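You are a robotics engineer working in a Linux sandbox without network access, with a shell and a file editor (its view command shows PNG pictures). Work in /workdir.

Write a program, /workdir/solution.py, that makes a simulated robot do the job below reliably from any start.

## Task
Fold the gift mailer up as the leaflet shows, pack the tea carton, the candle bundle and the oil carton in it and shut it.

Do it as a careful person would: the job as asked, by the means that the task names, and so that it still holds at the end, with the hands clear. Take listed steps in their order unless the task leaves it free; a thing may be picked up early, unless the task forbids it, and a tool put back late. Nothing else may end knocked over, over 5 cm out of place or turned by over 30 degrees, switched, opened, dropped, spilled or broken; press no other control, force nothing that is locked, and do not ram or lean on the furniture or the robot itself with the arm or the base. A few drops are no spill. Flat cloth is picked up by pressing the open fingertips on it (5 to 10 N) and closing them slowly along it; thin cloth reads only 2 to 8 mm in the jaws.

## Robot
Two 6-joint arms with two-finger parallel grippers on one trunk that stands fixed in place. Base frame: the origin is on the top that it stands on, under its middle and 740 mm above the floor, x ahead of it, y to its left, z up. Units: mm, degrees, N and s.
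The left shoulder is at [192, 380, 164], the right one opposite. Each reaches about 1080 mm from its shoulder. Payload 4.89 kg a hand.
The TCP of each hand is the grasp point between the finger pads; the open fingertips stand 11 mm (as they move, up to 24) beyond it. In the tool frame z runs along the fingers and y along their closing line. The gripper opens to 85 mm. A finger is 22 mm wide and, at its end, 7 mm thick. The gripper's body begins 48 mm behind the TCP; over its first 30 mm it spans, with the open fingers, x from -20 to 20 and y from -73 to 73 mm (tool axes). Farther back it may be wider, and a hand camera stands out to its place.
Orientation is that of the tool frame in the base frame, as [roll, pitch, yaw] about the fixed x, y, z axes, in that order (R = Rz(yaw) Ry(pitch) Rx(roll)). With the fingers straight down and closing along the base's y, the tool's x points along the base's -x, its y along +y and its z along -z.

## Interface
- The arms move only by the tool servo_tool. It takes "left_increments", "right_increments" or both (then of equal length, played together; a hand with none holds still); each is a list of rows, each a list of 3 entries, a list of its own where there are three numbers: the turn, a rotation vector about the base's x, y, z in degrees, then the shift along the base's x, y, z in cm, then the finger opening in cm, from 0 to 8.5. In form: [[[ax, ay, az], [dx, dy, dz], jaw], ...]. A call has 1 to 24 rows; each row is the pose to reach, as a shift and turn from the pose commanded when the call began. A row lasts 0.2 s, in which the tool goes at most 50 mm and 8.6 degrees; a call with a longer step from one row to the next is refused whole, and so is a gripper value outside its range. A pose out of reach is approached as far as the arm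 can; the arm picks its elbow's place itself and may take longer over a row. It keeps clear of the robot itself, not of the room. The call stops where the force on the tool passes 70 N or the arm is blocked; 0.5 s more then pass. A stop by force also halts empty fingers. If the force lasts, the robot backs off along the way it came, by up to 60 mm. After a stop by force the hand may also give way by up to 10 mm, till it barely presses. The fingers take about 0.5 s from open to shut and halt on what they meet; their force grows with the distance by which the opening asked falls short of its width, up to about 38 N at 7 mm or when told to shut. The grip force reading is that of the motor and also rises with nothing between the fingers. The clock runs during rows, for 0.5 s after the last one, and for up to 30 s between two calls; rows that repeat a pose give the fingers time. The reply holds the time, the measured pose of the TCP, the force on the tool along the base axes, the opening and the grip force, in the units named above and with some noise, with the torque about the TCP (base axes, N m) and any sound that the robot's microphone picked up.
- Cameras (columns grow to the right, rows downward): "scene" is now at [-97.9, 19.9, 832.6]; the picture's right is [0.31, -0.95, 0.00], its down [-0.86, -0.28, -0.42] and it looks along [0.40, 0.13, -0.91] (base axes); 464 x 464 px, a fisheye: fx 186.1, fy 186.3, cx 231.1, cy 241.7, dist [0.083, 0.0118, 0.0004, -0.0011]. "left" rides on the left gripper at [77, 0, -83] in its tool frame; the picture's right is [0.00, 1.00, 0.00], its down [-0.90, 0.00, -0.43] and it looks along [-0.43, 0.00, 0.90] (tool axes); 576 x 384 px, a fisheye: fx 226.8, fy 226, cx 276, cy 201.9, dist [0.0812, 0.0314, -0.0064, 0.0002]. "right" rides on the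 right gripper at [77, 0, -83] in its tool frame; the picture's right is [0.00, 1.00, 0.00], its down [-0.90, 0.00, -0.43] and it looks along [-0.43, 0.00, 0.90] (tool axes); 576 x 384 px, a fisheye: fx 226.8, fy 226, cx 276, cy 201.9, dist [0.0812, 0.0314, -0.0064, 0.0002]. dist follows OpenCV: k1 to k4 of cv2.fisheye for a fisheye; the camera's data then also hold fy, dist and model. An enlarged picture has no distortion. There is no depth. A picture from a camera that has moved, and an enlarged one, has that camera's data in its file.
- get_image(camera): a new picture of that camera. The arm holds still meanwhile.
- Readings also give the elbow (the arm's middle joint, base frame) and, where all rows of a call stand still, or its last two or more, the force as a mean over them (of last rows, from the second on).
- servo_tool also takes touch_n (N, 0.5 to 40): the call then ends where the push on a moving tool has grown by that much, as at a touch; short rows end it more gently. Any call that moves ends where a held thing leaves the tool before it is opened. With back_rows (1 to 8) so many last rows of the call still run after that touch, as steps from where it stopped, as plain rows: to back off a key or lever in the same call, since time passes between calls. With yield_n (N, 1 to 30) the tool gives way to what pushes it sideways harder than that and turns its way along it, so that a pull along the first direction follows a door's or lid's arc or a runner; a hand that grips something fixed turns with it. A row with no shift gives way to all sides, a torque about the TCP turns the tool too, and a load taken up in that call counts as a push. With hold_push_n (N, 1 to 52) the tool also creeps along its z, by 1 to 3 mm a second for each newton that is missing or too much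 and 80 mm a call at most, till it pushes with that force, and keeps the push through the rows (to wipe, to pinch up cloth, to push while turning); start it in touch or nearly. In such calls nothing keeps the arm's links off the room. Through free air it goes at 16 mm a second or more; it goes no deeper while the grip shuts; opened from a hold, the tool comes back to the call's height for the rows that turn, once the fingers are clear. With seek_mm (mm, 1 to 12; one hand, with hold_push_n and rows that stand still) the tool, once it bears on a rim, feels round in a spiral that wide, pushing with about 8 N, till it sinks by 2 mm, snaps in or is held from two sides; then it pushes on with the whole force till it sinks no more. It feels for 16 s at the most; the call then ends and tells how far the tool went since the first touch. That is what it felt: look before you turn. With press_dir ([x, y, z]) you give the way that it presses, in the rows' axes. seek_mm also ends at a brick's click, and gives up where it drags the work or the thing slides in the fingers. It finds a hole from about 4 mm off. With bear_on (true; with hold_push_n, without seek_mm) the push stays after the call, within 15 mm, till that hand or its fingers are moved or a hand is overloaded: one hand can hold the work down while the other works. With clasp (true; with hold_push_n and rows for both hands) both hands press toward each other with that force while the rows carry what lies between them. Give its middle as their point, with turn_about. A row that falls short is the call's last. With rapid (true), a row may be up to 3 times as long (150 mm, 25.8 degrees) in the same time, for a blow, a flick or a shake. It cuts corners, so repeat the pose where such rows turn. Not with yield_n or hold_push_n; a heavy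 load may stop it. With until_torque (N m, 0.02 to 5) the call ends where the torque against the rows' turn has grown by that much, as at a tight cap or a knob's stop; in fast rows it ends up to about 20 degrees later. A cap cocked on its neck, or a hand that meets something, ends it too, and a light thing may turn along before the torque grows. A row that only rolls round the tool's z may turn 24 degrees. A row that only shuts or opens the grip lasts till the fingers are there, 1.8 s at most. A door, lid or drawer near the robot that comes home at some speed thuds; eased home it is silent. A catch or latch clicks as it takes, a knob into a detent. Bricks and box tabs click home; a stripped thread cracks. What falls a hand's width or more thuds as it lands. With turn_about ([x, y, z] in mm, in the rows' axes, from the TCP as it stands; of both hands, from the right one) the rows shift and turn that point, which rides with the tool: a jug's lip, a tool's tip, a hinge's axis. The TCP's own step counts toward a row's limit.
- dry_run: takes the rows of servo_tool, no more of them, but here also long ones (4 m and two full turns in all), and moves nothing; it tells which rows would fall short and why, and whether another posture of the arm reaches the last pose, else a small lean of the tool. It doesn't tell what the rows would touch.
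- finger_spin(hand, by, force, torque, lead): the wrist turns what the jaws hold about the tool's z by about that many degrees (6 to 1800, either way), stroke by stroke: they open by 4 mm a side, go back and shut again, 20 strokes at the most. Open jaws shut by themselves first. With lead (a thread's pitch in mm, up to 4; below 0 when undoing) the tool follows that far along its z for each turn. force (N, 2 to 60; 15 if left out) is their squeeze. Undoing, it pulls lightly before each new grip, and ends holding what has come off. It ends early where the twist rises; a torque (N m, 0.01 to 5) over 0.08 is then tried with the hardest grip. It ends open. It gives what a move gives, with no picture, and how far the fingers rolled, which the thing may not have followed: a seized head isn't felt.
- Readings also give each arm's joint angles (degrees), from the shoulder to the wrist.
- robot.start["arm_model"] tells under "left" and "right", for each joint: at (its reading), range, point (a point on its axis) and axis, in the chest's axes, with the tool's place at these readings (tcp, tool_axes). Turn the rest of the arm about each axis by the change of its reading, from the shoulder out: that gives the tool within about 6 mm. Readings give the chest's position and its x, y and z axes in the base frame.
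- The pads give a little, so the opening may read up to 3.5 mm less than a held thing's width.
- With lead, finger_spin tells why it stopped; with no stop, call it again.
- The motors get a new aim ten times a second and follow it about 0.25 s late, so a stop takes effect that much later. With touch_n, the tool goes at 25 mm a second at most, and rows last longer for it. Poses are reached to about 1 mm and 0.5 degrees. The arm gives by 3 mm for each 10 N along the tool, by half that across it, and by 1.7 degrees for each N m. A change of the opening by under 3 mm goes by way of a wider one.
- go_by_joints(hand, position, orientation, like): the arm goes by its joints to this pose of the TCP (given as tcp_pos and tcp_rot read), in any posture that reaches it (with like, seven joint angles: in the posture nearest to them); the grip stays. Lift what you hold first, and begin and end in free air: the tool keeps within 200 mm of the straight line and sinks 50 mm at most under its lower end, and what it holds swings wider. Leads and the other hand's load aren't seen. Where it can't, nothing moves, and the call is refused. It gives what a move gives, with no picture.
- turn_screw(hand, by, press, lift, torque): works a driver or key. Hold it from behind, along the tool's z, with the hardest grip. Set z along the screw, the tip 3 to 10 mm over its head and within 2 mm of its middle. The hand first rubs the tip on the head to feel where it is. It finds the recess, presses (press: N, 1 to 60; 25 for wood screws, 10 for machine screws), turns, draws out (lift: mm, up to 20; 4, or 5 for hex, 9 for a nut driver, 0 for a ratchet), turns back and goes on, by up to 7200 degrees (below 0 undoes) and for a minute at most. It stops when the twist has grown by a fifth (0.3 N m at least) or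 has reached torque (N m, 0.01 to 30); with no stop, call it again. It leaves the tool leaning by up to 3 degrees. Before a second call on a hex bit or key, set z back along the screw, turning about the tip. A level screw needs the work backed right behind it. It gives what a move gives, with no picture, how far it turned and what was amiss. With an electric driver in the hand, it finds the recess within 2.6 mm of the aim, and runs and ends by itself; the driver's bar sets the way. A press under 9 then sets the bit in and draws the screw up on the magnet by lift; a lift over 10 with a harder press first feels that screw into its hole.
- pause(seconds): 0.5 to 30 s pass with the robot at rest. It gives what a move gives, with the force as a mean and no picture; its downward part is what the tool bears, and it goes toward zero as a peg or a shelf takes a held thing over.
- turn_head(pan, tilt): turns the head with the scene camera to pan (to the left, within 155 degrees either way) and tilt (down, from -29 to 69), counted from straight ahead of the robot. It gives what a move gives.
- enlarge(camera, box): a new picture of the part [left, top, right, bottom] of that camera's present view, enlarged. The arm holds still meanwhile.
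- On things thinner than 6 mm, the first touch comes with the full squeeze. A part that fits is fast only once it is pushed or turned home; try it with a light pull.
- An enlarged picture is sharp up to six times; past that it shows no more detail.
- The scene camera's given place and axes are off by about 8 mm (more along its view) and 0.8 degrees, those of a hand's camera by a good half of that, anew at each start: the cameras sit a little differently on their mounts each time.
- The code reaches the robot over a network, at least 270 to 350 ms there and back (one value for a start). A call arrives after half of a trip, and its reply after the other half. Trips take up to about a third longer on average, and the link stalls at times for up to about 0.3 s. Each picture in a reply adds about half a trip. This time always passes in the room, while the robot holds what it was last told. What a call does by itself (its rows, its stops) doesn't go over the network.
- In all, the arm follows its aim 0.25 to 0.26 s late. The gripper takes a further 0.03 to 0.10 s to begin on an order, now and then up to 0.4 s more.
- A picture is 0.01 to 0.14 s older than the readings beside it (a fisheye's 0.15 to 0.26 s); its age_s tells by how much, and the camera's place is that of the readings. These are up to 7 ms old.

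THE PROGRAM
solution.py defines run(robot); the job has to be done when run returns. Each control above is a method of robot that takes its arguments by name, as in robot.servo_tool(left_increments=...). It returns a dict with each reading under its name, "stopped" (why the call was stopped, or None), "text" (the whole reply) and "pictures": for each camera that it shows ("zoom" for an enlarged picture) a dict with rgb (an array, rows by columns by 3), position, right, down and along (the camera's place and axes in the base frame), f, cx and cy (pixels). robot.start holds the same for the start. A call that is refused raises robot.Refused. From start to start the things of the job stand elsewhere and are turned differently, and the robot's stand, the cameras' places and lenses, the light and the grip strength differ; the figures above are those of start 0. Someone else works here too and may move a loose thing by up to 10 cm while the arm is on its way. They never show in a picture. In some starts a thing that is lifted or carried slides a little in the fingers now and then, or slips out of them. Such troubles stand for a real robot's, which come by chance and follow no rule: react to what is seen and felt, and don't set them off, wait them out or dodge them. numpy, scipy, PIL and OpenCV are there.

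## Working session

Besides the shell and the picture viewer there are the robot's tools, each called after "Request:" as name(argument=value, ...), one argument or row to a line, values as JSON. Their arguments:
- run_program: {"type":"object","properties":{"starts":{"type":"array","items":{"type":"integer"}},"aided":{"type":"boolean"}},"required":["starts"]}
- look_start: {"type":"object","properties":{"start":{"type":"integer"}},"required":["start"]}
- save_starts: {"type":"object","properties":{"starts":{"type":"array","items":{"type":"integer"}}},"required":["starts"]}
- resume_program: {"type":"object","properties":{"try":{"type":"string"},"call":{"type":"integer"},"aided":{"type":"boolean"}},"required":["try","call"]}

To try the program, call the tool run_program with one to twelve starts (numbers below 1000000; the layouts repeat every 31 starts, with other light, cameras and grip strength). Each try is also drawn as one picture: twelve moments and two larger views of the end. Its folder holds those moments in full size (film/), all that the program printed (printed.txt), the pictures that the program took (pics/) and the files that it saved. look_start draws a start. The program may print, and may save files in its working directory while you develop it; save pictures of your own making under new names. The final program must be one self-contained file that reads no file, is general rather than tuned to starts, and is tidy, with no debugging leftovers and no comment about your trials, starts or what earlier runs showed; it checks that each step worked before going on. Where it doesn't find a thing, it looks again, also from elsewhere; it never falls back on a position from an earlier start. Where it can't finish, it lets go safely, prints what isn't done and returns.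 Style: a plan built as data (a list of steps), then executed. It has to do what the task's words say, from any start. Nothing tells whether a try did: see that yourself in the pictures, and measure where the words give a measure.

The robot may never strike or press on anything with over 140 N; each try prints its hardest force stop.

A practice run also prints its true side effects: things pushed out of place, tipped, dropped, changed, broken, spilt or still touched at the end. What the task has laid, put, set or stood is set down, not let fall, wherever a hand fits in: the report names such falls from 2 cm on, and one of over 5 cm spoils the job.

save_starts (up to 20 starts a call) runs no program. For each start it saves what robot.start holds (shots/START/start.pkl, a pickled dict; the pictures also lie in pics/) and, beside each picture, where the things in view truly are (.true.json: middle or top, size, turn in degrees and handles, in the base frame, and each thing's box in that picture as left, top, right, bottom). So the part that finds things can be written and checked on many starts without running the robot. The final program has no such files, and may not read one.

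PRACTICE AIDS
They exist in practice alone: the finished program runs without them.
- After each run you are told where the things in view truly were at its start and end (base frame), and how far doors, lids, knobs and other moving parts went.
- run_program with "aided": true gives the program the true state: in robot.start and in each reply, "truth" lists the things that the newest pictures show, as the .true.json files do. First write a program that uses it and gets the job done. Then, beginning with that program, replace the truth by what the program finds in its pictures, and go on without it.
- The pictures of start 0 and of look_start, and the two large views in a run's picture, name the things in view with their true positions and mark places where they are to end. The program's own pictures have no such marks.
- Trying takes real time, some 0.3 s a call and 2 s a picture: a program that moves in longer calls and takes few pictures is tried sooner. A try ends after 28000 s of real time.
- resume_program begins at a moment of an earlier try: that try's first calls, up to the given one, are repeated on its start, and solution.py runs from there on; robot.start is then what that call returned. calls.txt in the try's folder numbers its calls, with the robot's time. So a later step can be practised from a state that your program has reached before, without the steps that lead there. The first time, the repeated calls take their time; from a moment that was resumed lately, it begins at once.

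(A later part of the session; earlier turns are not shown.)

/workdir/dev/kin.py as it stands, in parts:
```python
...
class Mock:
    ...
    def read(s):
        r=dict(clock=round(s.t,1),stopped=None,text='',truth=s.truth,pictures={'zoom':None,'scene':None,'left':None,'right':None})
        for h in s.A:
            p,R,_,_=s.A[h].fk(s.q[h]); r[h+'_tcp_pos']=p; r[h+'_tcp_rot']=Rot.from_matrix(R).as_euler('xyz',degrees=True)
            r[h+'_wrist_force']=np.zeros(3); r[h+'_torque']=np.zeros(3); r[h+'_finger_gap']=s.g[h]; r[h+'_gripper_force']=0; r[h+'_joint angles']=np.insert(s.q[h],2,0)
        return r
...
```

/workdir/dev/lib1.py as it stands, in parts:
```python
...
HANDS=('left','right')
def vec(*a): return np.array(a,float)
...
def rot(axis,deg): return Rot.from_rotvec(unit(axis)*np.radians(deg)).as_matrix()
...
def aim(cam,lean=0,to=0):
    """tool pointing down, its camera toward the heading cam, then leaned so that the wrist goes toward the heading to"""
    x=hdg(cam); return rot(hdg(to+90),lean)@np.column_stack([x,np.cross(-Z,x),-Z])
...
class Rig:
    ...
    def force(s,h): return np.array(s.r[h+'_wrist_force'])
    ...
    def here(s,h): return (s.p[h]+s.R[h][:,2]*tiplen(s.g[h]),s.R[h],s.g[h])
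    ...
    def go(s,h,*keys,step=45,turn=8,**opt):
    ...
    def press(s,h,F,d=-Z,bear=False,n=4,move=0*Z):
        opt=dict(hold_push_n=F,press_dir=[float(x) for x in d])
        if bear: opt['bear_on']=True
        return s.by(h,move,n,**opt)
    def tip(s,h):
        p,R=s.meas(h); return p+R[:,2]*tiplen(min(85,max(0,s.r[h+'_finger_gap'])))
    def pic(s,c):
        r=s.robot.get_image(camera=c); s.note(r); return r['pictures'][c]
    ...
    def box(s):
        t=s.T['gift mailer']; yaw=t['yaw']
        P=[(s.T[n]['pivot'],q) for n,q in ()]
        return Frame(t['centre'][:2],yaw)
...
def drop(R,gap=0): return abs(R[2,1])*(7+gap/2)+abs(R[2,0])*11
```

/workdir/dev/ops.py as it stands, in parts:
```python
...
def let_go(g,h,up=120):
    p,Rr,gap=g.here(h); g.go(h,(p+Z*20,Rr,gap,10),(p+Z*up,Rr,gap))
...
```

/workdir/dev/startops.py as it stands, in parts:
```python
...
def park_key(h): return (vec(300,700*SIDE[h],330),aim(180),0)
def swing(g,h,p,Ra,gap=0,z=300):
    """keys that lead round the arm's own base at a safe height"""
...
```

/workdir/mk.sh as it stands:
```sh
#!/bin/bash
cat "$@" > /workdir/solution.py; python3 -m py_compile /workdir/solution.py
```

```bash
cd /workdir; for d in $(ls -d runs/* | tail -4); do echo == $d; cut -c1-200 $d/printed.txt | grep -v 'edge\|table'; done
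```

```text
== runs/045_start0
slide left (-100, 0) 62 0
[9] pressed t=19.1 L:-100.2,-1.7,2.0 F(3.5,1.9,18.6) g86 R:-911.1,165.9,329.1 F(0.5,0.4,-0.4) g0 | 206,221,2 y106 t0 
STOP stopped in row 3 (left hand): the force on the tool passed its limit at 70 N (the readings are from after the stop); the commanded pose is now the mea
[10] stop t=20.6 L:244.4,95.2,1.5 F(-1.5,1.9,5.7) g86 R:297.8,-700.5,329.1 F(1.0,-0.1,-0.2) g0 | 215,201,2 y105 t0 LWT=1
ABORT force
== runs/045_start16
slide left (-100, 0) 1 0
[8] pressed t=18.4 L:-100.4,0.4,2.4 F(5.9,2.9,19.4) g86 R:-429.7,1036.4,329.9 F(-0.4,-0.5,0.0) g0 | 251,420,2 y160 t0 
[9] slid t=23.4 L:-99.8,-0.4,-6.2 F(4.2,-6.7,20.0) g88 R:-258.7,651.8,330.1 F(0.2,0.2,-0.2) g0 | 289,60,2 y159 t0 
slide left (0, 95) 90 0
[13] pressed t=32.0 L:-0.5,96.1,2.6 F(4.9,-3.0,19.2) g86 R:-283.6,707.2,330.1 F(1.5,0.6,0.4) g0 | 289,61,2 y159 t0 
[14] slid t=33.6 L:-0.7,93.5,1.3 F(3.5,-7.8,17.7) g87 R:-270.2,647.0,330.1 F(0.6,-0.1,-0.9) g0 | 289,19,2 y158 t0 
slide left (0, 0) 80 -68
[18] pressed t=42.6 L:-0.8,0.2,2.2 F(5.7,-2.8,20.0) g86 R:-280.2,663.2,330.1 F(0.3,0.1,-0.4) g0 | 289,19,2 y158 t0 
[19] slid t=46.5 L:-1.1,-1.8,-3.2 F(0.3,-0.8,18.0) g88 R:-700.7,-10.4,330.1 F(0.1,-0.2,0.0) g0 | 289,18,2 y158 t0 
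slide left (0, 0) 80 -68
[23] pressed t=55.9 L:-0.4,1.0,2.3 F(4.5,-1.6,19.9) g86 R:-279.8,662.2,330.1 F(-0.6,0.3,0.2) g0 | 289,18,2 y158 t0 
[24] slid t=59.7 L:-0.2,-1.8,-3.5 F(0.2,2.0,19.0) g88 R:-700.7,-10.4,330.1 F(0.3,-0.4,0.7) g0 | 289,18,2 y158 t0 
slide left (0, 0) 80 -68
[28] pressed t=69.3 L:-1.6,1.3,2.4 F(4.7,-2.2,20.6) g86 R:-279.8,662.2,330.1 F(-0.4,0.6,-0.5) g0 | 289,18,2 y158 t0 
[29] slid t=73.2 L:-0.2,-1.1,-3.0 F(1.6,-0.5,19.5) g88 R:-700.7,-10.4,330.1 F(-1.1,-0.7,0.6) g0 | 289,18,2 y158 t0 
SHORT right hand out of reach, approached as far as the arm can row 20 (row 20: the arm would meet the other arm; short by 28.0 mm and 5.0 degrees)
SHORT right hand out of reach, approached as far as the arm can row 1 (row 1: the arm would meet the other arm; short by 30.0 mm and 5.0 degrees)
SHORT left hand out of reach, approached as far as the arm can row 1 (row 1: the arm would meet the other arm; short by 36.0 mm and 2.0 degrees)
[47] hold t=116.5 L:19.2,31.3,243.2 F(-0.3,-0.4,-0.2) g0 R:-64.9,38.7,300.4 F(-0.5,1.1,0.4) g0 | 289,18,2 y158 t0 
ABORT hold
== runs/045_start22
slide left (0, 245) 13 0
[9] pressed t=19.6 L:-0.5,246.3,2.3 F(-5.0,-4.1,19.7) g86 R:562.5,168.7,330.5 F(0.9,-0.6,0.4) g0 | 36,-175,2 y-80 t0 
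[10] slid t=24.2 L:3.2,246.3,0.8 F(6.9,-3.0,20.8) g86 R:944.1,87.2,330.4 F(-0.3,0.2,-1.1) g0 | 73,38,2 y-60 t0 LLWG=1 RLWG=1
slide left (175, 0) -20 0
SHORT left hand out of reach, approached as far as the arm can row 16 (row 16: the arm would meet the other arm; short by 34.0 mm and 0.0 degrees)
SHORT left hand out of reach, approached as far as the arm can row 1 (row 1: the arm would meet the other arm; short by 6.0 mm and 0.0 degrees)
SHORT left hand out of reach, approached as far as the arm can row 1 (row 1: the arm would meet the robot's body; short by 0.0 mm and 0.0 degrees)
[15] pressed t=32.9 L:174.5,1.1,295.7 F(0.5,-0.6,0.3) g85 R:753.1,-172.9,330.4 F(-0.3,-0.2,-0.3) g0 | 73,39,2 y-60 t0 RLWG=1
[16] slid t=35.7 L:175.7,0.3,235.8 F(-0.8,0.4,-0.9) g85 R:917.0,-240.9,330.4 F(0.6,0.4,0.5) g0 | 73,39,2 y-60 t0 LLWG=1 RLWG=1
slide left (175, 0) -20 0
SHORT left hand out of reach, approached as far as the arm can row 8 (row 8: the arm would meet the other arm; short by 28.0 mm and 0.0 degrees)
SHORT left hand out of reach, approached as far as the arm can row 1 (row 1: the arm would meet the robot's body; short by 0.0 mm and 0.0 degrees)
[20] pressed t=41.9 L:173.1,-1.1,289.1 F(-0.1,-0.1,-0.7) g85 R:753.1,-172.8,330.4 F(0.1,-0.3,-0.8) g0 | 73,39,2 y-60 t0 RLWG=1
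[21] slid t=44.7 L:175.1,0.2,228.5 F(-0.6,-0.5,0.0) g85 R:917.0,-240.9,330.4 F(0.7,-0.3,-0.9) g0 | 73,39,2 y-60 t0 LLWG=1 RLWG=1
slide left (175, 0) 30 15
[25] pressed t=53.1 L:172.5,-0.5,2.4 F(-5.8,-0.3,18.9) g86 R:753.2,-173.0,330.5 F(-0.8,0.1,-0.4) g0 | 73,39,2 y-60 t0 RLWG=1
[26] slid t=57.2 L:177.1,-1.7,0.8 F(0.8,-7.1,21.2) g86 R:784.5,-615.1,330.4 F(-0.6,-0.1,-0.5) g0 | 133,183,2 y-39 t0 RLWG=1 RWT=1
slide left (175, 0) 82 -6
[30] pressed t=65.4 L:177.4,-2.2,2.5 F(-5.1,-0.2,17.4) g85 R:685.8,-581.8,330.4 F(-0.6,-0.2,0.4) g0 | 133,184,2 y-39 t0 RLWG=1
[31] slid t=67.4 L:176.9,-2.2,1.2 F(0.1,-7.6,20.5) g85 R:784.6,-615.0,330.4 F(-0.0,0.3,-0.3) g0 | 146,236,2 y-37 t0 RLWG=1
slide left (175, 0) 82 -9
[35] pressed t=75.5 L:173.4,1.9,2.4 F(-5.3,-0.2,22.2) g86 R:675.0,-667.5,330.4 F(-0.4,0.1,0.4) g0 | 146,237,2 y-36 t0 RLWG=1
[36] slid t=77.1 L:177.3,-1.2,1.5 F(1.5,-7.0,19.2) g87 R:784.5,-615.1,330.4 F(-0.1,-0.1,0.1) g0 | 159,259,2 y-39 t0 RLWG=1
STOP stopped in row 3 (left hand): the held thing left the tool; the commanded pose is now the measured one
slide left (175, 0) 79 39
[41] pressed t=86.1 L:174.3,-2.9,2.4 F(-5.7,-0.6,21.7) g86 R:713.4,-657.1,330.3 F(-0.0,0.2,-0.2) g0 | 159,260,2 y-39 t0 RLWG=1
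[42] slid t=89.1 L:175.1,-2.2,0.8 F(-4.4,-6.7,19.4) g86 R:69.9,-1039.6,330.2 F(-0.4,-0.3,-0.4) g0 | 223,300,2 y-8 t0 RLWG=1
slide left (175, 0) 84 7
[46] pressed t=97.1 L:176.3,-1.3,2.6 F(-5.4,-0.4,19.9) g86 R:199.3,-983.7,330.2 F(0.1,0.0,0.2) g0 | 222,301,2 y-7 t0 RBE=1 RLWG=1
[47] slid t=98.8 L:175.1,-2.3,1.1 F(-1.1,-6.8,15.7) g86 R:69.9,-1039.6,330.2 F(-0.1,-0.3,-0.5) g0 | 230,319,2 y-2 t0 RBE=1 RLWG=1
slide left (100, 0) 19 2
[51] pressed t=106.8 L:99.7,3.2,2.5 F(-5.8,-0.3,19.0) g86 R:106.4,-1015.6,330.2 F(-0.6,-1.4,0.1) g0 | 230,319,2 y-2 t0 RBE=1 RLWG=1
STOP stopped in row 3 (left hand): the force on the tool passed its limit at 70 N (the readings are from after the stop); the commanded pose is now the mea
[52] stop t=108.1 L:351.7,316.8,2.6 F(0.5,0.3,4.4) g85 R:299.9,-699.7,330.3 F(0.6,-0.4,-0.2) g0 | 236,319,2 y-2 t0 RBE=1 RFE=1 RLWG=1
ABORT force
== runs/045_start29
slide left (0, 190) 40 0
[9] pressed t=19.1 L:-0.3,191.6,2.3 F(3.8,-4.9,19.6) g85 R:-13.5,1004.6,329.2 F(-0.5,0.3,-0.2) g0 | 198,299,2 y-175 t0 
STOP stopped in row 3 (left hand): the force on the tool passed its limit at 70 N (the readings are from after the stop); the commanded pose is now the mea
[10] stop t=20.6 L:224.7,80.0,2.1 F(0.3,1.3,4.8) g85 R:299.1,-700.5,329.2 F(0.3,-0.3,0.7) g0 | 207,277,2 y-175 t0 LBE=1 LLWG=1 RLWG=1
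ABORT force
```

```bash
cd /workdir; cat > dev/e5.py <<'EOF'
def run(robot):
    g=Rig(robot)
    try: job(g)
    except Abort as e: print('ABORT',e)
def job(g):
    g.pic('scene'); B=g.box()
    for h in HANDS: let_go(g,h)
    g.go(R,*swing(g,R,*park_key(R)))
    h=L
    def pose(): t=g.T['gift mailer']; return vec(t['centre'][0],t['centre'][1],t['yaw'])
    for gap,F,lean,moves in ((0,6,0,'xyXY'),(0,15,0,'xyXY'),(0,6,15,'xyXY'),(70,6,0,'xXtT'),(40,8,0,'xXtT'),(0,10,0,'tT')):
        B=g.box(); V=aim(180,lean,180); p=B(0,40,3+drop(V))
        g.go(h,(p+Z*40,V,gap),(p+Z*15,V,gap),(p+Z*1,V,gap,8)); g.press(h,F,n=8)
        for m in moves:
            a=pose(); p,V,_=g.here(h); slow=m.islower()
            d={'x':-X,'y':Y,'X':X,'Y':-Y}.get(m,0*X)*60; t={'t':30,'T':-30}.get(m,0); n=12 if slow else 3 if not t else 5
            g.go(h,*[(p+d*i/n,rot(Z,t*i/n)@V,gap) for i in range(1,n+1)],hold_push_n=F,press_dir=[0,0,-1])
            print(gap,F,lean,m,pose()-a,g.force(h),g.tip(h).round(1))
        let_go(g,h,40)
EOF
./mk.sh dev/lib1.py dev/ops.py dev/startops.py dev/e5.py
```

```text
(no output)
```

Request:
resume_program(
  try="016_start0",
  call=14,
  aided=true,
)

```text
start 0: the program ran to its end; ended at 69 s after 16 calls; force stops 1, the hardest at 70 N; side effects: none; picture: runs/046_start0/film.png
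truly, at the start (base frame, mm): gift mailer middle [206.0, 221.0, 2.0], turned 106.0 degrees; tea carton middle [333.0, 618.0, 18.0], turned -91.0 degrees; gift mailer inside top [202.0, 220.0, 3.0], turned 106.0 degrees; candle bundle middle [173.0, 625.0, 18.0], turned -96.0 degrees; oil carton middle [253.0, 622.0, 20.0], turned -91.0 degrees; order board middle [248.0, 622.0, 4.0], turned -93.0 degrees; gift mailer left front ear middle [330.0, 128.0, 2.0], turned to -0.0 degrees (shut 90.0, open 0.0); gift mailer left inner wall middle [262.0, 22.0, 2.0], turned to 0.0 degrees (shut 90.0, open 0.0); gift mailer left wall top middle [252.0, 57.0, 2.0], turned to 0.0 degrees (shut 90.0, open 0.0); gift mailer left outer wall middle [242.0, 93.0, 2.0], turned to 0.0 degrees (shut 90.0, open 0.0); gift mailer front wall middle [297.0, 247.0, 2.0], turned to 0.0 degrees (shut 90.0, open 0.0)
truly, at the end (base frame, mm): gift mailer middle [280.0, -9.0, 2.0], turned 109.0 degrees; tea carton middle [333.0, 618.0, 18.0], turned -91.0 degrees; candle bundle middle [173.0, 625.0, 18.0], turned -96.0 degrees; oil carton middle [253.0, 622.0, 20.0], turned -91.0 degrees; gift mailer back wall middle [189.0, -41.0, 2.0], turned to 0.0 degrees (shut 90.0, open 0.0); gift mailer right back ear middle [150.0, 76.0, 2.0], turned to 0.5 degrees (shut 90.0, open 0.0); gift mailer right outer wall middle [236.0, 116.0, 2.0], turned to 0.1 degrees (shut 90.0, open 0.0); gift mailer right wall top middle [223.0, 151.0, 2.0], turned to -0.0 degrees (shut 90.0, open 0.0); gift mailer lid middle [101.0, -72.0, 2.0], turned to -0.1 degrees (shut 90.0, open 0.0); gift mailer front wall middle [369.0, 23.0, 2.0], turned to 0.2 degrees (shut 90.0, open 0.0); gift mailer right lid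 wing middle [63.0, 34.0, 2.0], turned to 0.2 degrees (shut 90.0, open 0.0); gift mailer right front ear middle [328.0, 138.0, 2.0], turned to 0.4 degrees (shut 90.0, open 0.0); gift mailer left back ear middle [231.0, -156.0, 2.0], turned to 0.3 degrees (shut 90.0, open 0.0); gift mailer right inner wall middle [211.0, 186.0, 2.0], turned to -0.0 degrees (shut 90.0, open 0.0); gift mailer left outer wall middle [323.0, -134.0, 2.0], turned to 0.1 degrees (shut 90.0, open 0.0); gift mailer left lid wing middle [137.0, -178.0, 2.0], turned to 0.3 degrees (shut 90.0, open 0.0)
truly, parts that move: gift mailer left front ear turns from 90 (shut) to 0 (open) degrees: -0 at the start, -0 to 0.1 on the way, 0.1 at the end; gift mailer left inner wall turns from 90 (shut) to 0 (open) degrees: 0 at the start, 0 to 0 on the way, -0 at the end; gift mailer left wall top turns from 90 (shut) to 0 (open) degrees: 0 at the start, -0.1 to 0 on the way, 0 at the end; gift mailer left outer wall turns from 90 (shut) to 0 (open) degrees: 0 at the start, 0 to 0.4 on the way, 0.1 at the end; gift mailer front wall turns from 90 (shut) to 0 (open) degrees: 0 at the start, 0 to 0.3 on the way, 0.2 at the end; gift mailer back wall turns from 90 (shut) to 0 (open) degrees: -0 at the start, -0 to 0.1 on the way, 0 at the end; gift mailer left back ear turns from 90 (shut) to 0 (open) degrees: 0 at the start, 0 to 0.3 on the way, 0.3 at the end; gift mailer right outer wall turns from 90 (shut) to 0 (open) degrees: 0 at the start, 0 to 0.3 on the way, 0.1 at the end
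0 6 0 x [-22.  -2.   1.] [2.6 1.3 5.6] [201.7 -55.2   2.8]
0 6 0 y [ 2. 26. -1.] [-1.6 -0.9 11.8] [201.    4.3   2.9]
0 6 0 X [20. -4. -1.] [-1.2 -1.   2.7] [261.1   5.    3.1]
0 6 0 Y [  3. -12.   0.] [-3.6  5.1 15. ] [261.3 -54.8   2.8]
0 15 0 x [-32.  -3.   1.] [ 6.3  2.6 14.8] [207.9 -49.    2.8]
0 15 0 y [ 1. 30.  0.] [-1.2 -4.8 14.2] [205.7   9.3   2.8]
STOP stopped in row 3 (left hand): the force on the tool passed its limit at 70 N (the readings are from after the stop); the commanded pose is now the mea
[16] stop t=68.4 L:222.4,10.5,3.3 F(0.6,-0.3,-0.7) g0 R:298.9,-699.3,328.8 F(-0.2,0.4,0.7) g0 | 280,-9,2 y109 t0 
ABORT force
```

```bash
cd /workdir; python3 - <<'EOF'
s=open('/workdir/dev/e5.py').read()
s=s.replace("((0,6,0,'xyXY'),(0,15,0,'xyXY'),(0,6,15,'xyXY'),(70,6,0,'xXtT'),(40,8,0,'xXtT'),(0,10,0,'tT'))","((0,25,0,'xyXY'),(0,40,0,'xyXYtT'),(0,8,15,'xyXY'),(0,25,15,'xyXY'),(0,10,-8,'yY'),(30,25,0,'xXtT'),(60,25,12,'xXtT'))")
s=s.replace("n=12 if slow else 3 if not t else 5","n=12 if slow else 8")
open('/workdir/dev/e5.py','w').write(s)
EOF
./mk.sh dev/lib1.py dev/ops.py dev/startops.py dev/e5.py
```

```text
(no output)
```

Request:
resume_program(
  try="016_start0",
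  call=14,
  aided=true,
)

```text
start 0: the program ran to its end; ended at 48 s after 7 calls; force stops 1, the hardest at 70 N; side effects: gift is still touched; gift back is still touched; picture: runs/047_start0/film.png
truly, at the start (base frame, mm): gift mailer middle [206.0, 221.0, 2.0], turned 106.0 degrees; tea carton middle [333.0, 618.0, 18.0], turned -91.0 degrees; gift mailer inside top [202.0, 220.0, 3.0], turned 106.0 degrees; candle bundle middle [173.0, 625.0, 18.0], turned -96.0 degrees; oil carton middle [253.0, 622.0, 20.0], turned -91.0 degrees; order board middle [248.0, 622.0, 4.0], turned -93.0 degrees; gift mailer left front ear middle [330.0, 128.0, 2.0], turned to -0.0 degrees (shut 90.0, open 0.0); gift mailer left inner wall middle [262.0, 22.0, 2.0], turned to 0.0 degrees (shut 90.0, open 0.0); gift mailer left wall top middle [252.0, 57.0, 2.0], turned to 0.0 degrees (shut 90.0, open 0.0); gift mailer left outer wall middle [242.0, 93.0, 2.0], turned to 0.0 degrees (shut 90.0, open 0.0); gift mailer front wall middle [297.0, 247.0, 2.0], turned to 0.0 degrees (shut 90.0, open 0.0)
truly, at the end (base frame, mm): gift mailer middle [276.0, -45.0, 2.0], turned 111.0 degrees; tea carton middle [333.0, 618.0, 18.0], turned -91.0 degrees; candle bundle middle [173.0, 625.0, 18.0], turned -96.0 degrees; oil carton middle [253.0, 622.0, 20.0], turned -91.0 degrees; gift mailer back wall middle [186.0, -79.0, 2.0], turned to 0.0 degrees (shut 90.0, open 0.0); gift mailer right back ear middle [145.0, 37.0, 2.0], turned to 0.6 degrees (shut 90.0, open 0.0); gift mailer lid middle [99.0, -112.0, 2.0], turned to 0.0 degrees (shut 90.0, open 0.0); gift mailer right outer wall middle [230.0, 79.0, 2.0], turned to 0.3 degrees (shut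 90.0, open 0.0); gift mailer left back ear middle [231.0, -193.0, 2.0], turned to 0.4 degrees (shut 90.0, open 0.0); gift mailer front wall middle [365.0, -12.0, 2.0], turned to 0.3 degrees (shut 90.0, open 0.0); gift mailer left outer wall middle [323.0, -169.0, 2.0], turned to 0.1 degrees (shut 90.0, open 0.0); gift mailer right wall top middle [217.0, 114.0, 2.0], turned to -0.1 degrees (shut 90.0, open 0.0); gift mailer left lid wing middle [138.0, -217.0, 2.0], turned to 0.3 degrees (shut 90.0, open 0.0); gift mailer left wall top middle [336.0, -204.0, 2.0], turned to -0.0 degrees (shut 90.0, open 0.0); gift mailer right front ear middle [321.0, 103.0, 2.0], turned to 0.4 degrees (shut 90.0, open 0.0); gift mailer left front ear middle [407.0, -127.0, 2.0], turned to 0.1 degrees (shut 90.0, open 0.0)
truly, parts that move: gift mailer left front ear turns from 90 (shut) to 0 (open) degrees: -0 at the start, -0 to 0.1 on the way, 0.1 at the end; gift mailer left inner wall turns from 90 (shut) to 0 (open) degrees: 0 at the start, 0 to 0 on the way, -0 at the end; gift mailer left wall top turns from 90 (shut) to 0 (open) degrees: 0 at the start, -0.1 to 0 on the way, -0 at the end; gift mailer left outer wall turns from 90 (shut) to 0 (open) degrees: 0 at the start, 0 to 0.3 on the way, 0.1 at the end; gift mailer front wall turns from 90 (shut) to 0 (open) degrees: 0 at the start, 0 to 0.3 on the way, 0.3 at the end; gift mailer left back ear turns from 90 (shut) to 0 (open) degrees: 0.3 at the start, 0.3 to 0.4 on the way, 0.4 at the end; gift mailer back wall turns from 90 (shut) to 0 (open) degrees: 0 at the start, 0 to 0 on the way, 0 at the end; gift mailer left lid wing turns from 90 (shut) to 0 (open) degrees: 0.3 at the start, 0.3 to 0.3 on the way, 0.3 at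 the end
STOP stopped in row 11 (left hand): the force on the tool passed its limit at 70 N (the readings are from after the stop); the commanded pose is now the me
[7] stop t=48.1 L:221.2,-56.1,2.9 F(-0.4,1.6,4.2) g0 R:298.9,-699.1,328.8 F(-0.3,-0.3,-0.3) g0 | 276,-45,2 y111 t0 RBE=1
ABORT force
```

```bash
cd /workdir; for r in 014 015 016; do echo == $r; head -c 1800 runs/${r}_start0/printed.txt | cut -c1-220; head -16 runs/${r}_start0/calls.txt | tr '\n' ';'; done; ls runs/016_start0; cat dev/e1.py | head -40
```

```text
== 014
[1] rel t=43.0 r:[-217.9, 0.6, 16.5] F[-0.7, 0.2, -0.5] g0.0
     [280.0, 64.0, 2.0] 95.0 0 BW=0 FW=0 LBE=0 LFE=0 LIW=39 LOW=1 LWT=4 L=0 RBE=0 RFE=0 RIW=0 RLW=0 ROW=0 RWT=0
[2] to 90 t=45.5 r:[-179.6, 0.9, 41.4] F[-1.1, -0.0, 0.6] g0.0
     [280.0, 64.0, 2.0] 95.0 0 BW=0 FW=0 LBE=0 LFE=0 LIW=71 LOW=5 LWT=11 L=0 RBE=0 RFE=0 RIW=0 RLW=0 ROW=0 RWT=0
[3] rel t=47.9 r:[-218.2, 1.2, 16.4] F[0.2, -0.4, 0.0] g0.0
     [280.0, 64.0, 2.0] 95.0 0 BW=0 FW=0 LBE=0 LFE=0 LIW=39 LOW=1 LWT=4 L=0 RBE=0 RFE=0 RIW=0 RLW=0 ROW=0 RWT=0
[4] to 90 t=50.4 r:[-179.6, 0.6, 40.7] F[-2.1, -0.2, 0.0] g0.0
     [280.0, 64.0, 2.0] 95.0 0 BW=0 FW=0 LBE=0 LFE=0 LIW=72 LOW=5 LWT=11 L=0 RBE=0 RFE=0 RIW=0 RLW=0 ROW=0 RWT=0
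[5] rel t=52.9 r:[-217.0, 0.5, 17.5] F[-0.4, -0.4, 0.7] g0.0
     [280.0, 64.0, 2.0] 95.0 0 BW=0 FW=0 LBE=0 LFE=0 LIW=39 LOW=1 LWT=4 L=-0 RBE=0 RFE=0 RIW=0 RLW=0 ROW=0 RWT=0
[6] to 90 t=55.4 r:[-180.7, 0.1, 40.5] F[-1.7, -0.4, 0.2] g0.0
     [280.0, 64.0, 2.0] 95.0 0 BW=0 FW=0 LBE=0 LFE=0 LIW=71 LOW=5 LWT=11 L=-0 RBE=0 RFE=0 RIW=0 RLW=0 ROW=0 RWT=0
[ 0.5 -1.5 -0.1]
[8] rel t=68.8 r:[-216.5, 1.5, 18.1] F[0.6, 0.8, -0.4] g0.0
     [280.0, 64.0, 2.0] 95.0 0 BW=0 FW=0 LBE=0 LFE=0 LIW=39 LOW=1 LWT=4 L=-0 RBE=0 RFE=0 RIW=0 RLW=0 ROW=0 RWT=0
[9] to 110 t=71.6 r:[-164.5, 0.2, 40.5] F[-1.4, -0.8, 0.1] g0.0
     [280.0, 64.0, 2.0] 95.0 0 BW=0 FW=0 LBE=0 LFE=0 LIW=94 LOW=5 LWT=13 L=-0 RBE=0 RFE=0 RIW=0 RLW=0 ROW=0 RWT=0
[10] rel t=74.5 r:[-216.2, 1.0, 18.7] F[-0.3, 0.4, -0.1] g0.0
     [280.0, 64.0, 2.0] 95.0 0 BW=0 FW=0 LBE=0 LFE=0 LIW=46 LOW=1 LWT=4 L=-0 RBE=0 RFE=0 RIW=0 RLW=0 ROW=0 RWT=0
[11] to 130 t=78.0 r:[-150.9, 0.3, 36.3] F[-2.0, -1.0, 0.9] g0.0
     [280.0, 64.0, 2.0] 95.0 0 BW=0 FW=0 LBE=0 LFE=0 LIW=117 LLW=0 LOW=4 LWT=12 RBE=0 RFE=0 RIW=0 RLW=0 ROW=0 RWT=0
[12] rel t=81.5 r:[-215.7, 0
1 2.9 s servo_tool;2 5.2 s servo_tool;3 6.9 s servo_tool;4 8.9 s servo_tool;5 11.0 s servo_tool;6 13.1 s servo_tool;7 15.2 s servo_tool;8 17.2 s servo_tool;9 18.8 s turn_head;10 24.1 s servo_tool;11 27.6 s servo_tool;12 28.7 s servo_tool;13 29.7 s servo_tool;14 30.8 s servo_tool;15 31.9 s servo_tool;16 33.1 s servo_tool;== 015
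[2] press t=5.7 r:[243.9, 83.9, 3.3] F[1.2, 0.0, 0.2] g84.9
[3] drag t=7.8 r:[263.4, 33.7, 2.2] F[-2.0, 3.1, 4.0] g86.1
4 10 [  7. -14.   0.] [ 19.50249067 -50.23940038  -1.06357815] 105.0
[4] press t=9.1 r:[263.3, 33.5, 2.7] F[-1.4, -0.3, 4.5] g85.4
[5] drag t=10.3 r:[283.8, -16.7, 2.6] F[-0.4, 0.7, 4.2] g85.4
4 30 [ 12. -21.   0.] [ 20.47369307 -50.20789268  -0.10008377] 104.0
[6] press t=11.6 r:[283.4, -16.3, 1.8] F[-2.0, 1.1, 9.0] g85.8
[7] drag t=13.7 r:[304.1, -64.9, 2.0] F[-1.9, 4.0, 10.0] g85.8
12 10 [ 22. -40.   0.] [ 20.76423535 -48.54202393   0.2004691 ] 103.0
[8] press t=15.0 r:[304.5, -65.0, 2.4] F[-0.7, 4.8, 13.0] g85.8
[9] drag t=16.3 r:[323.5, -114.5, 2.3] F[-1.5, 4.0, 11.4] g85.8
12 30 [ 23. -42.   0.] [ 19.0839473  -49.5133053   -0.09998325] 101.0
[10] press t=17.6 r:[323.7, -114.0, 1.4] F[-4.5, 5.8, 22.4] g85.8
[11] drag t=19.8 r:[334.9, -162.1, 1.5] F[-3.8, 9.5, 25.1] g85.8
25 10 [ 15. -46.   0.] [ 11.19833518 -48.02090612   0.10072041] 100.0
clock: 19.8
left_tcp_pos: [309.9, 782.2, 269.8]
left_tcp_rot: [180.0, 0.0, 180.0]
left_wrist_force: [0.2, 1.1, -0.1]
left_torque: [-0.01, -0.02, 0.01]
left_finger_gap: 85.0
left_gripper_force: 0.0
left_joint angles: [-73.1, -9.0, 0.0, 109.5, 100.6, 90.0, -73.1]
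left_elbow: [48.7, 353.9, 586.1]
right_tcp_pos: [334.9, -162.2, 12.5]
right_tcp_rot: [179.3, 0.2, -164.3]
right_wrist_force: [-3.8, 9.5, 25.1]
right_torque: [1.16, 0.34, -0.04]
right_finger_gap: 85.8
right_gripper_force: 1.1
right_joint angles: [21.8, 5.8, 0.0, 142.3, 148.5, 89.3, 6.2]
right_elbow: [95.4, -395.8, 584.7]
right joints allow a turn about the tool's z of: [160.0, -180.0]
chest position: [0.0, -0.1, 164.0]
chest axes: [[1.0, 0.0, 0.0003], [0.0, 1.0, -0.0001], [-0.0003, 0.0001, 1.0]]
head pan, tilt: [5.0, 62.0]
STOP stopped in row 2 (right hand
1 1.4 s turn_head;2 4.5 s servo_tool;3 5.7 s servo_tool;4 7.8 s servo_tool;5 9.1 s servo_tool;6 10.3 s servo_tool;7 11.6 s servo_tool;8 13.7 s servo_tool;9 15.0 s servo_tool;10 16.3 s servo_tool;11 17.6 s servo_tool;12 19.8 s servo_tool;13 21.1 s servo_tool;14 23.4 s servo_tool;15 24.6 s servo_tool;16 25.8 s servo_tool;== 016
[2] press t=7.6 r:[-49.5, 1.3, 2.2] F[-4.5, 6.6, 29.1] g85.5
[-0.14, 0.15, -0.02]
[3] drag t=12.5 r:[-46.6, -0.1, -13.7] F[9.1, 0.7, 27.5] g88.0
[-0.16, 0.08, -0.02]
     [293.0, -12.0, 2.0] 110.0 0 BW=0 FW=0 LBE=0 LFE=0 LIW=-0 LLW=0 LOW=0 LWT=-0 L=-0 RBE=0 ROW=0
[4] up t=13.7 r:[-50.7, -0.5, 17.0] F[0.3, -0.1, -1.1] g86.3
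[6] press t=17.3 r:[2.1, 1.0, 2.1] F[-2.7, 6.2, 28.6] g85.5
[-0.16, 0.2, -0.04]
[7] drag t=18.9 r:[5.3, -0.7, -0.8] F[9.0, 0.1, 25.4] g87.8
[-0.05, 0.21, -0.09]
STOP stopped in row 1 (right hand): the held thing left the tool; the commanded pose is now the
     [298.0, -35.0, 2.0] 110.0 0 BW=0 FW=0 LBE=0 LFE=0 LOW=0 LWT=-0 L=-0 RBE=0 RFE=0 ROW=0 RWT=-0
[8] up t=20.3 r:[1.9, 2.3, 23.9] F[0.2, -0.1, -0.4] g85.2
[10] press t=23.4 r:[1.9, -0.4, 2.1] F[-3.8, 6.9, 27.5] g85.8
[-0.13, 0.3, 0.0]
[11] drag t=24.8 r:[5.2, -2.3, 0.9] F[7.6, 1.9, 23.1] g87.5
[0.04, 0.05, -0.21]
STOP stopped in row 1 (right hand): the held thing left the tool; the commanded pose is now the
     [300.0, -43.0, 2.0] 110.0 0 BW=0 FW=0 LBE=0 LFE=0 LOW=0 LWT=-0 L=-0 RBE=0 RFE=0 ROW=0 RWT=-0
[12] up t=26.0 r:[1.9, -0.3, 20.3] F[-1.1, 0.4, -0.1] g85.5
1 1.4 s turn_head;2 5.9 s servo_tool;3 7.6 s servo_tool;4 12.5 s servo_tool;5 13.7 s servo_tool;6 15.6 s servo_tool;7 17.3 s servo_tool;8 18.9 s servo_tool;9 20.3 s servo_tool;10 21.8 s servo_tool;11 23.4 s servo_tool;12 24.8 s servo_tool;13 26.0 s servo_tool;14 28.2 s servo_tool;calls.txt
film
film.png
pics
printed.txt
solution.py
def run(robot):
    g=Rig(robot); h='right'
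    robot.turn_head(pan=5,tilt=62)
    G=Frame((300,-50),112)
    for it in range(3):
        B=g.box(); U=-50 if it==0 else 0
        if np.linalg.norm(B.c-G.c)<5 and abs(B.yaw-G.yaw)<2: break
        R=B.tool(-Z,Y)
        g.go(h,(B(U,0,60),R,85),(B(U,0,7),R,85))
        press(g,h,30); g.log('press',h,B); print(g.r[h+'_torque'])
        z=here(g,h)[0][2]
        g.go(h,(G(U,0,z),G.tool(-Z,Y),85),step=15,turn=3,hold_push_n=30); g.log('drag',h,G); print(g.r[h+'_torque'])
        g.go(h,(G(U,0,z+40),G.tool(-Z,Y),85)); g.angles(); g.log('up',h,G); g.sync(h)
    g.go(h,(G(-60,100,200),G.tool(-Z,Y),0))
```

```bash
cd /workdir; ls; ls dev; wc -l dev/*.py; cat dev/lib1.py
```

```text
__pycache__
dev
lay.py
mk.sh
mock.py
p.sh
pics
runs
sheet.py
shots
solution.py
start0
cam.py
e1.py
e2.py
e3.py
e4.py
e5.py
geo.py
kin.py
lib0.py
lib1.py
lidops.py
ops.py
ops0.py
startops.py
tops.py
tops2.py
   26 dev/cam.py
   14 dev/e1.py
   13 dev/e2.py
   17 dev/e3.py
   27 dev/e4.py
   19 dev/e5.py
   30 dev/geo.py
   96 dev/kin.py
   89 dev/lib0.py
  116 dev/lib1.py
   50 dev/lidops.py
  124 dev/ops.py
   18 dev/ops0.py
   62 dev/startops.py
   12 dev/tops.py
   10 dev/tops2.py
  723 total
import numpy as np, json, math, re
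from scipy.spatial.transform import Rotation as Rot
HANDS=('left','right')
def vec(*a): return np.array(a,float)
def unit(v): v=np.asarray(v,float); return v/np.linalg.norm(v)
def rot(axis,deg): return Rot.from_rotvec(unit(axis)*np.radians(deg)).as_matrix()
def cos(a): return math.cos(math.radians(a))
def sin(a): return math.sin(math.radians(a))
def hdg(a): return vec(cos(a),sin(a),0)
X,Y,Z=np.eye(3)
def aim(cam,lean=0,to=0):
    """tool pointing down, its camera toward the heading cam, then leaned so that the wrist goes toward the heading to"""
    x=hdg(cam); return rot(hdg(to+90),lean)@np.column_stack([x,np.cross(-Z,x),-Z])
def tiplen(g): return float(np.interp(g,[0,10,20,30,45,60,72,85],[23.9,24.1,24.0,23.4,21.7,19.0,15.7,11]))
def split(h,p,R):
    """tilt (rotation vector) and camera heading, unwrapped away from the wrist's end stop"""
    ax=np.cross(-Z,R[:,2]); n=np.linalg.norm(ax); t=ax/max(n,1e-9)*math.degrees(math.atan2(n,-R[2,2]))
    x=Rot.from_rotvec(-t,degrees=True).apply(R[:,0]); side=1 if h=='left' else -1
    w=p-R[:,2]*266-vec(60,420*side,0); stop=math.degrees(math.atan2(w[1],w[0])+side*math.asin(min(1,134/math.hypot(w[0],w[1]))))
    return t,stop+(math.degrees(math.atan2(x[1],x[0]))-stop)%360
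class Rig:
    def __init__(s,robot):
        s.robot=robot; s.r=robot.start; s.p={}; s.R={}; s.g={}; s.T={}; s.n=0; s.keep=False
        for h in HANDS: s.sync(h); s.g[h]=min(85.,max(0.,s.r[h+'_finger_gap']))
        s.note(s.r)
    def note(s,r):
        s.n+=1
        for t in r.get('truth') or []: s.T[t['name'].replace('gift mailer ','')]=dict(t,n=s.n)
    def meas(s,h): return np.array(s.r[h+'_tcp_pos'],float),Rot.from_euler('xyz',s.r[h+'_tcp_rot'],degrees=True).as_matrix()
    def sync(s,h): s.p[h],s.R[h]=s.meas(h)
    def force(s,h): return np.array(s.r[h+'_wrist_force'])
    def play(s,paths,**opt):
        n=max(len(v) for v in paths.values())
        for a in range(0,n,24):
            args={}; last={}; s.done=a
            for h,path in paths.items():
                seg=[path[min(i,len(path)-1)] for i in range(a,min(n,a+24))]
                args[h+'_increments']=[[[round(float(x),3) for x in Rot.from_matrix(R@s.R[h].T).as_rotvec(degrees=True)],[round(float(x),3) for x in (p-s.p[h])/10],round(float(g)/10,3)] for p,R,g in seg]
                last[h]=seg[-1]
            s.r=s.robot.servo_tool(**args,**opt); s.note(s.r)
            for h in paths: s.p[h],s.R[h],s.g[h]=last[h]
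            for k,v in s.r.items():
                if 'out of reach' in k: print('SHORT',k,v)
            if s.r['stopped']:
                print('STOP',s.r['stopped'][:150])
                for h in paths: s.sync(h)
                if 'passed its limit' in s.r['stopped']: s.log('stop'); raise Abort('force')
                return s.r['stopped']
        for h in paths:
            if 'hold_push_n' in opt: s.p[h]=s.meas(h)[0]
            elif np.linalg.norm(s.force(h))<1.2: s.sync(h)
    def here(s,h): return (s.p[h]+s.R[h][:,2]*tiplen(s.g[h]),s.R[h],s.g[h])
    def line(s,h,keys,step=45,turn=8):
        """keys: (point, R, gap); the point is the middle between the fingertips"""
        out=[]; p0,R0,g0=s.here(h); t0,c0=split(h,p0,R0)
        for k in keys:
            p,R,g=k[:3]; st=k[3] if len(k)>3 else step
            p=np.asarray(p,float); t1,c1=split(h,p,R)
            n=max(1,math.ceil(np.linalg.norm((p-R[:,2]*24)-(p0-R0[:,2]*24))/46),math.ceil(np.linalg.norm(p-p0)/st-1e-6),math.ceil(math.hypot(np.linalg.norm(t1-t0),c1-c0)/turn+abs(c1-c0)*np.linalg.norm(t1-t0)/2000-1e-6),math.ceil(abs(g-g0)/30))
            for i in range(1,n+1):
                f=i/n; Ri=Rot.from_rotvec(t0+(t1-t0)*f,degrees=True).as_matrix()@aim(c0+(c1-c0)*f); gi=g0+(g-g0)*f
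                out.append((p0+(p-p0)*f-Ri[:,2]*tiplen(gi),Ri,gi))
            p0,R0,g0,t0,c0=p,R,g,t1,c1
        return out
    def go(s,h,*keys,step=45,turn=8,**opt):
        rows=s.line(h,keys,step,turn)
        while True:
            why=s.play({h:rows},**opt)
            if not why or 'left the tool' not in why or s.keep: return why
            k=s.done+int(re.search(r'row (\d+)',why).group(1))-1
            rows=rows[k:]; s.g[h]=s.r[h+'_finger_gap']
            p,Rr,gap=rows[0]; rows=s.line(h,[(p+Rr[:,2]*tiplen(gap),Rr,gap)])+rows[1:]
            if len(rows)<=1: return None
    def both(s,l,r,step=45,turn=8,**opt): return s.play({'left':s.line('left',l,step,turn),'right':s.line('right',r,step,turn)},**opt)
    def by(s,h,d,n=1,**opt):
        p,R,g=s.here(h); return s.go(h,*[(p+d*(i+1)/n,R,g) for i in range(n)],**opt)
    def press(s,h,F,d=-Z,bear=False,n=4,move=0*Z):
        opt=dict(hold_push_n=F,press_dir=[float(x) for x in d])
        if bear: opt['bear_on']=True
        return s.by(h,move,n,**opt)
    def tip(s,h):
        p,R=s.meas(h); return p+R[:,2]*tiplen(min(85,max(0,s.r[h+'_finger_gap'])))
    def pic(s,c):
        r=s.robot.get_image(camera=c); s.note(r); return r['pictures'][c]
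    def zoom(s,c,box):
        r=s.robot.enlarge(camera=c,box=box); s.note(r); return r['pictures']['zoom']
    def box(s):
        t=s.T['gift mailer']; yaw=t['yaw']
        P=[(s.T[n]['pivot'],q) for n,q in ()]
        return Frame(t['centre'][:2],yaw)
    def log(s,tag,B=None):
        o=f"[{s.n-1}] {tag} t={s.r['clock']}"
        for k in HANDS:
            t=s.tip(k); f=s.force(k)
            if B: t=B.inv(t); f=f@B.R
            o+=f" {k[0].upper()}:{','.join('%.1f'%x for x in t)} F({','.join('%.1f'%x for x in f)}) g{s.r[k+'_finger_gap']:.0f}"
        m=s.T['gift mailer']
        ab=lambda n:''.join(w[0] for w in n.replace('wing','Wing G').split()).upper()
        o+=f" | {m['centre'][0]:.0f},{m['centre'][1]:.0f},{m['centre'][2]:.0f} y{m['yaw']:.0f} t{m['tilt']} "+' '.join(f"{ab(n)}={t['now']:.0f}" for n,t in sorted(s.T.items()) if 'now' in t and t['n']==s.n and abs(t['now'])>0.5)
        txt=s.r['text']
        for w in ('click','thud','crack'):
            if w in txt: o+=' <<'+w+'>>'
        print(o)
class Frame:
    def __init__(s,c,yaw): s.c=vec(c[0],c[1],0); s.yaw=yaw; s.R=rot(Z,yaw)
    def __call__(s,*p): return s.c+s.R@np.array(p if len(p)==3 else p[0],float)
    def inv(s,p): return (p-s.c)@s.R
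    def key(s,p,R,g=0,*a): return (s(p),s.R@R,g)+a
    def d(s,*v): return s.R@vec(*v)
def edge(p,n,R,gap=0):
    """middle of the fingertips when their edge or corner foremost along n lies at p"""
    off=np.zeros(3)
    for ax,w in ((R[:,1],7+gap/2),(R[:,0],11)):
        if abs(ax@n)>0.02: off-=np.sign(ax@n)*w*ax
    return np.asarray(p,float)+off
def drop(R,gap=0): return abs(R[2,1])*(7+gap/2)+abs(R[2,0])*11
```

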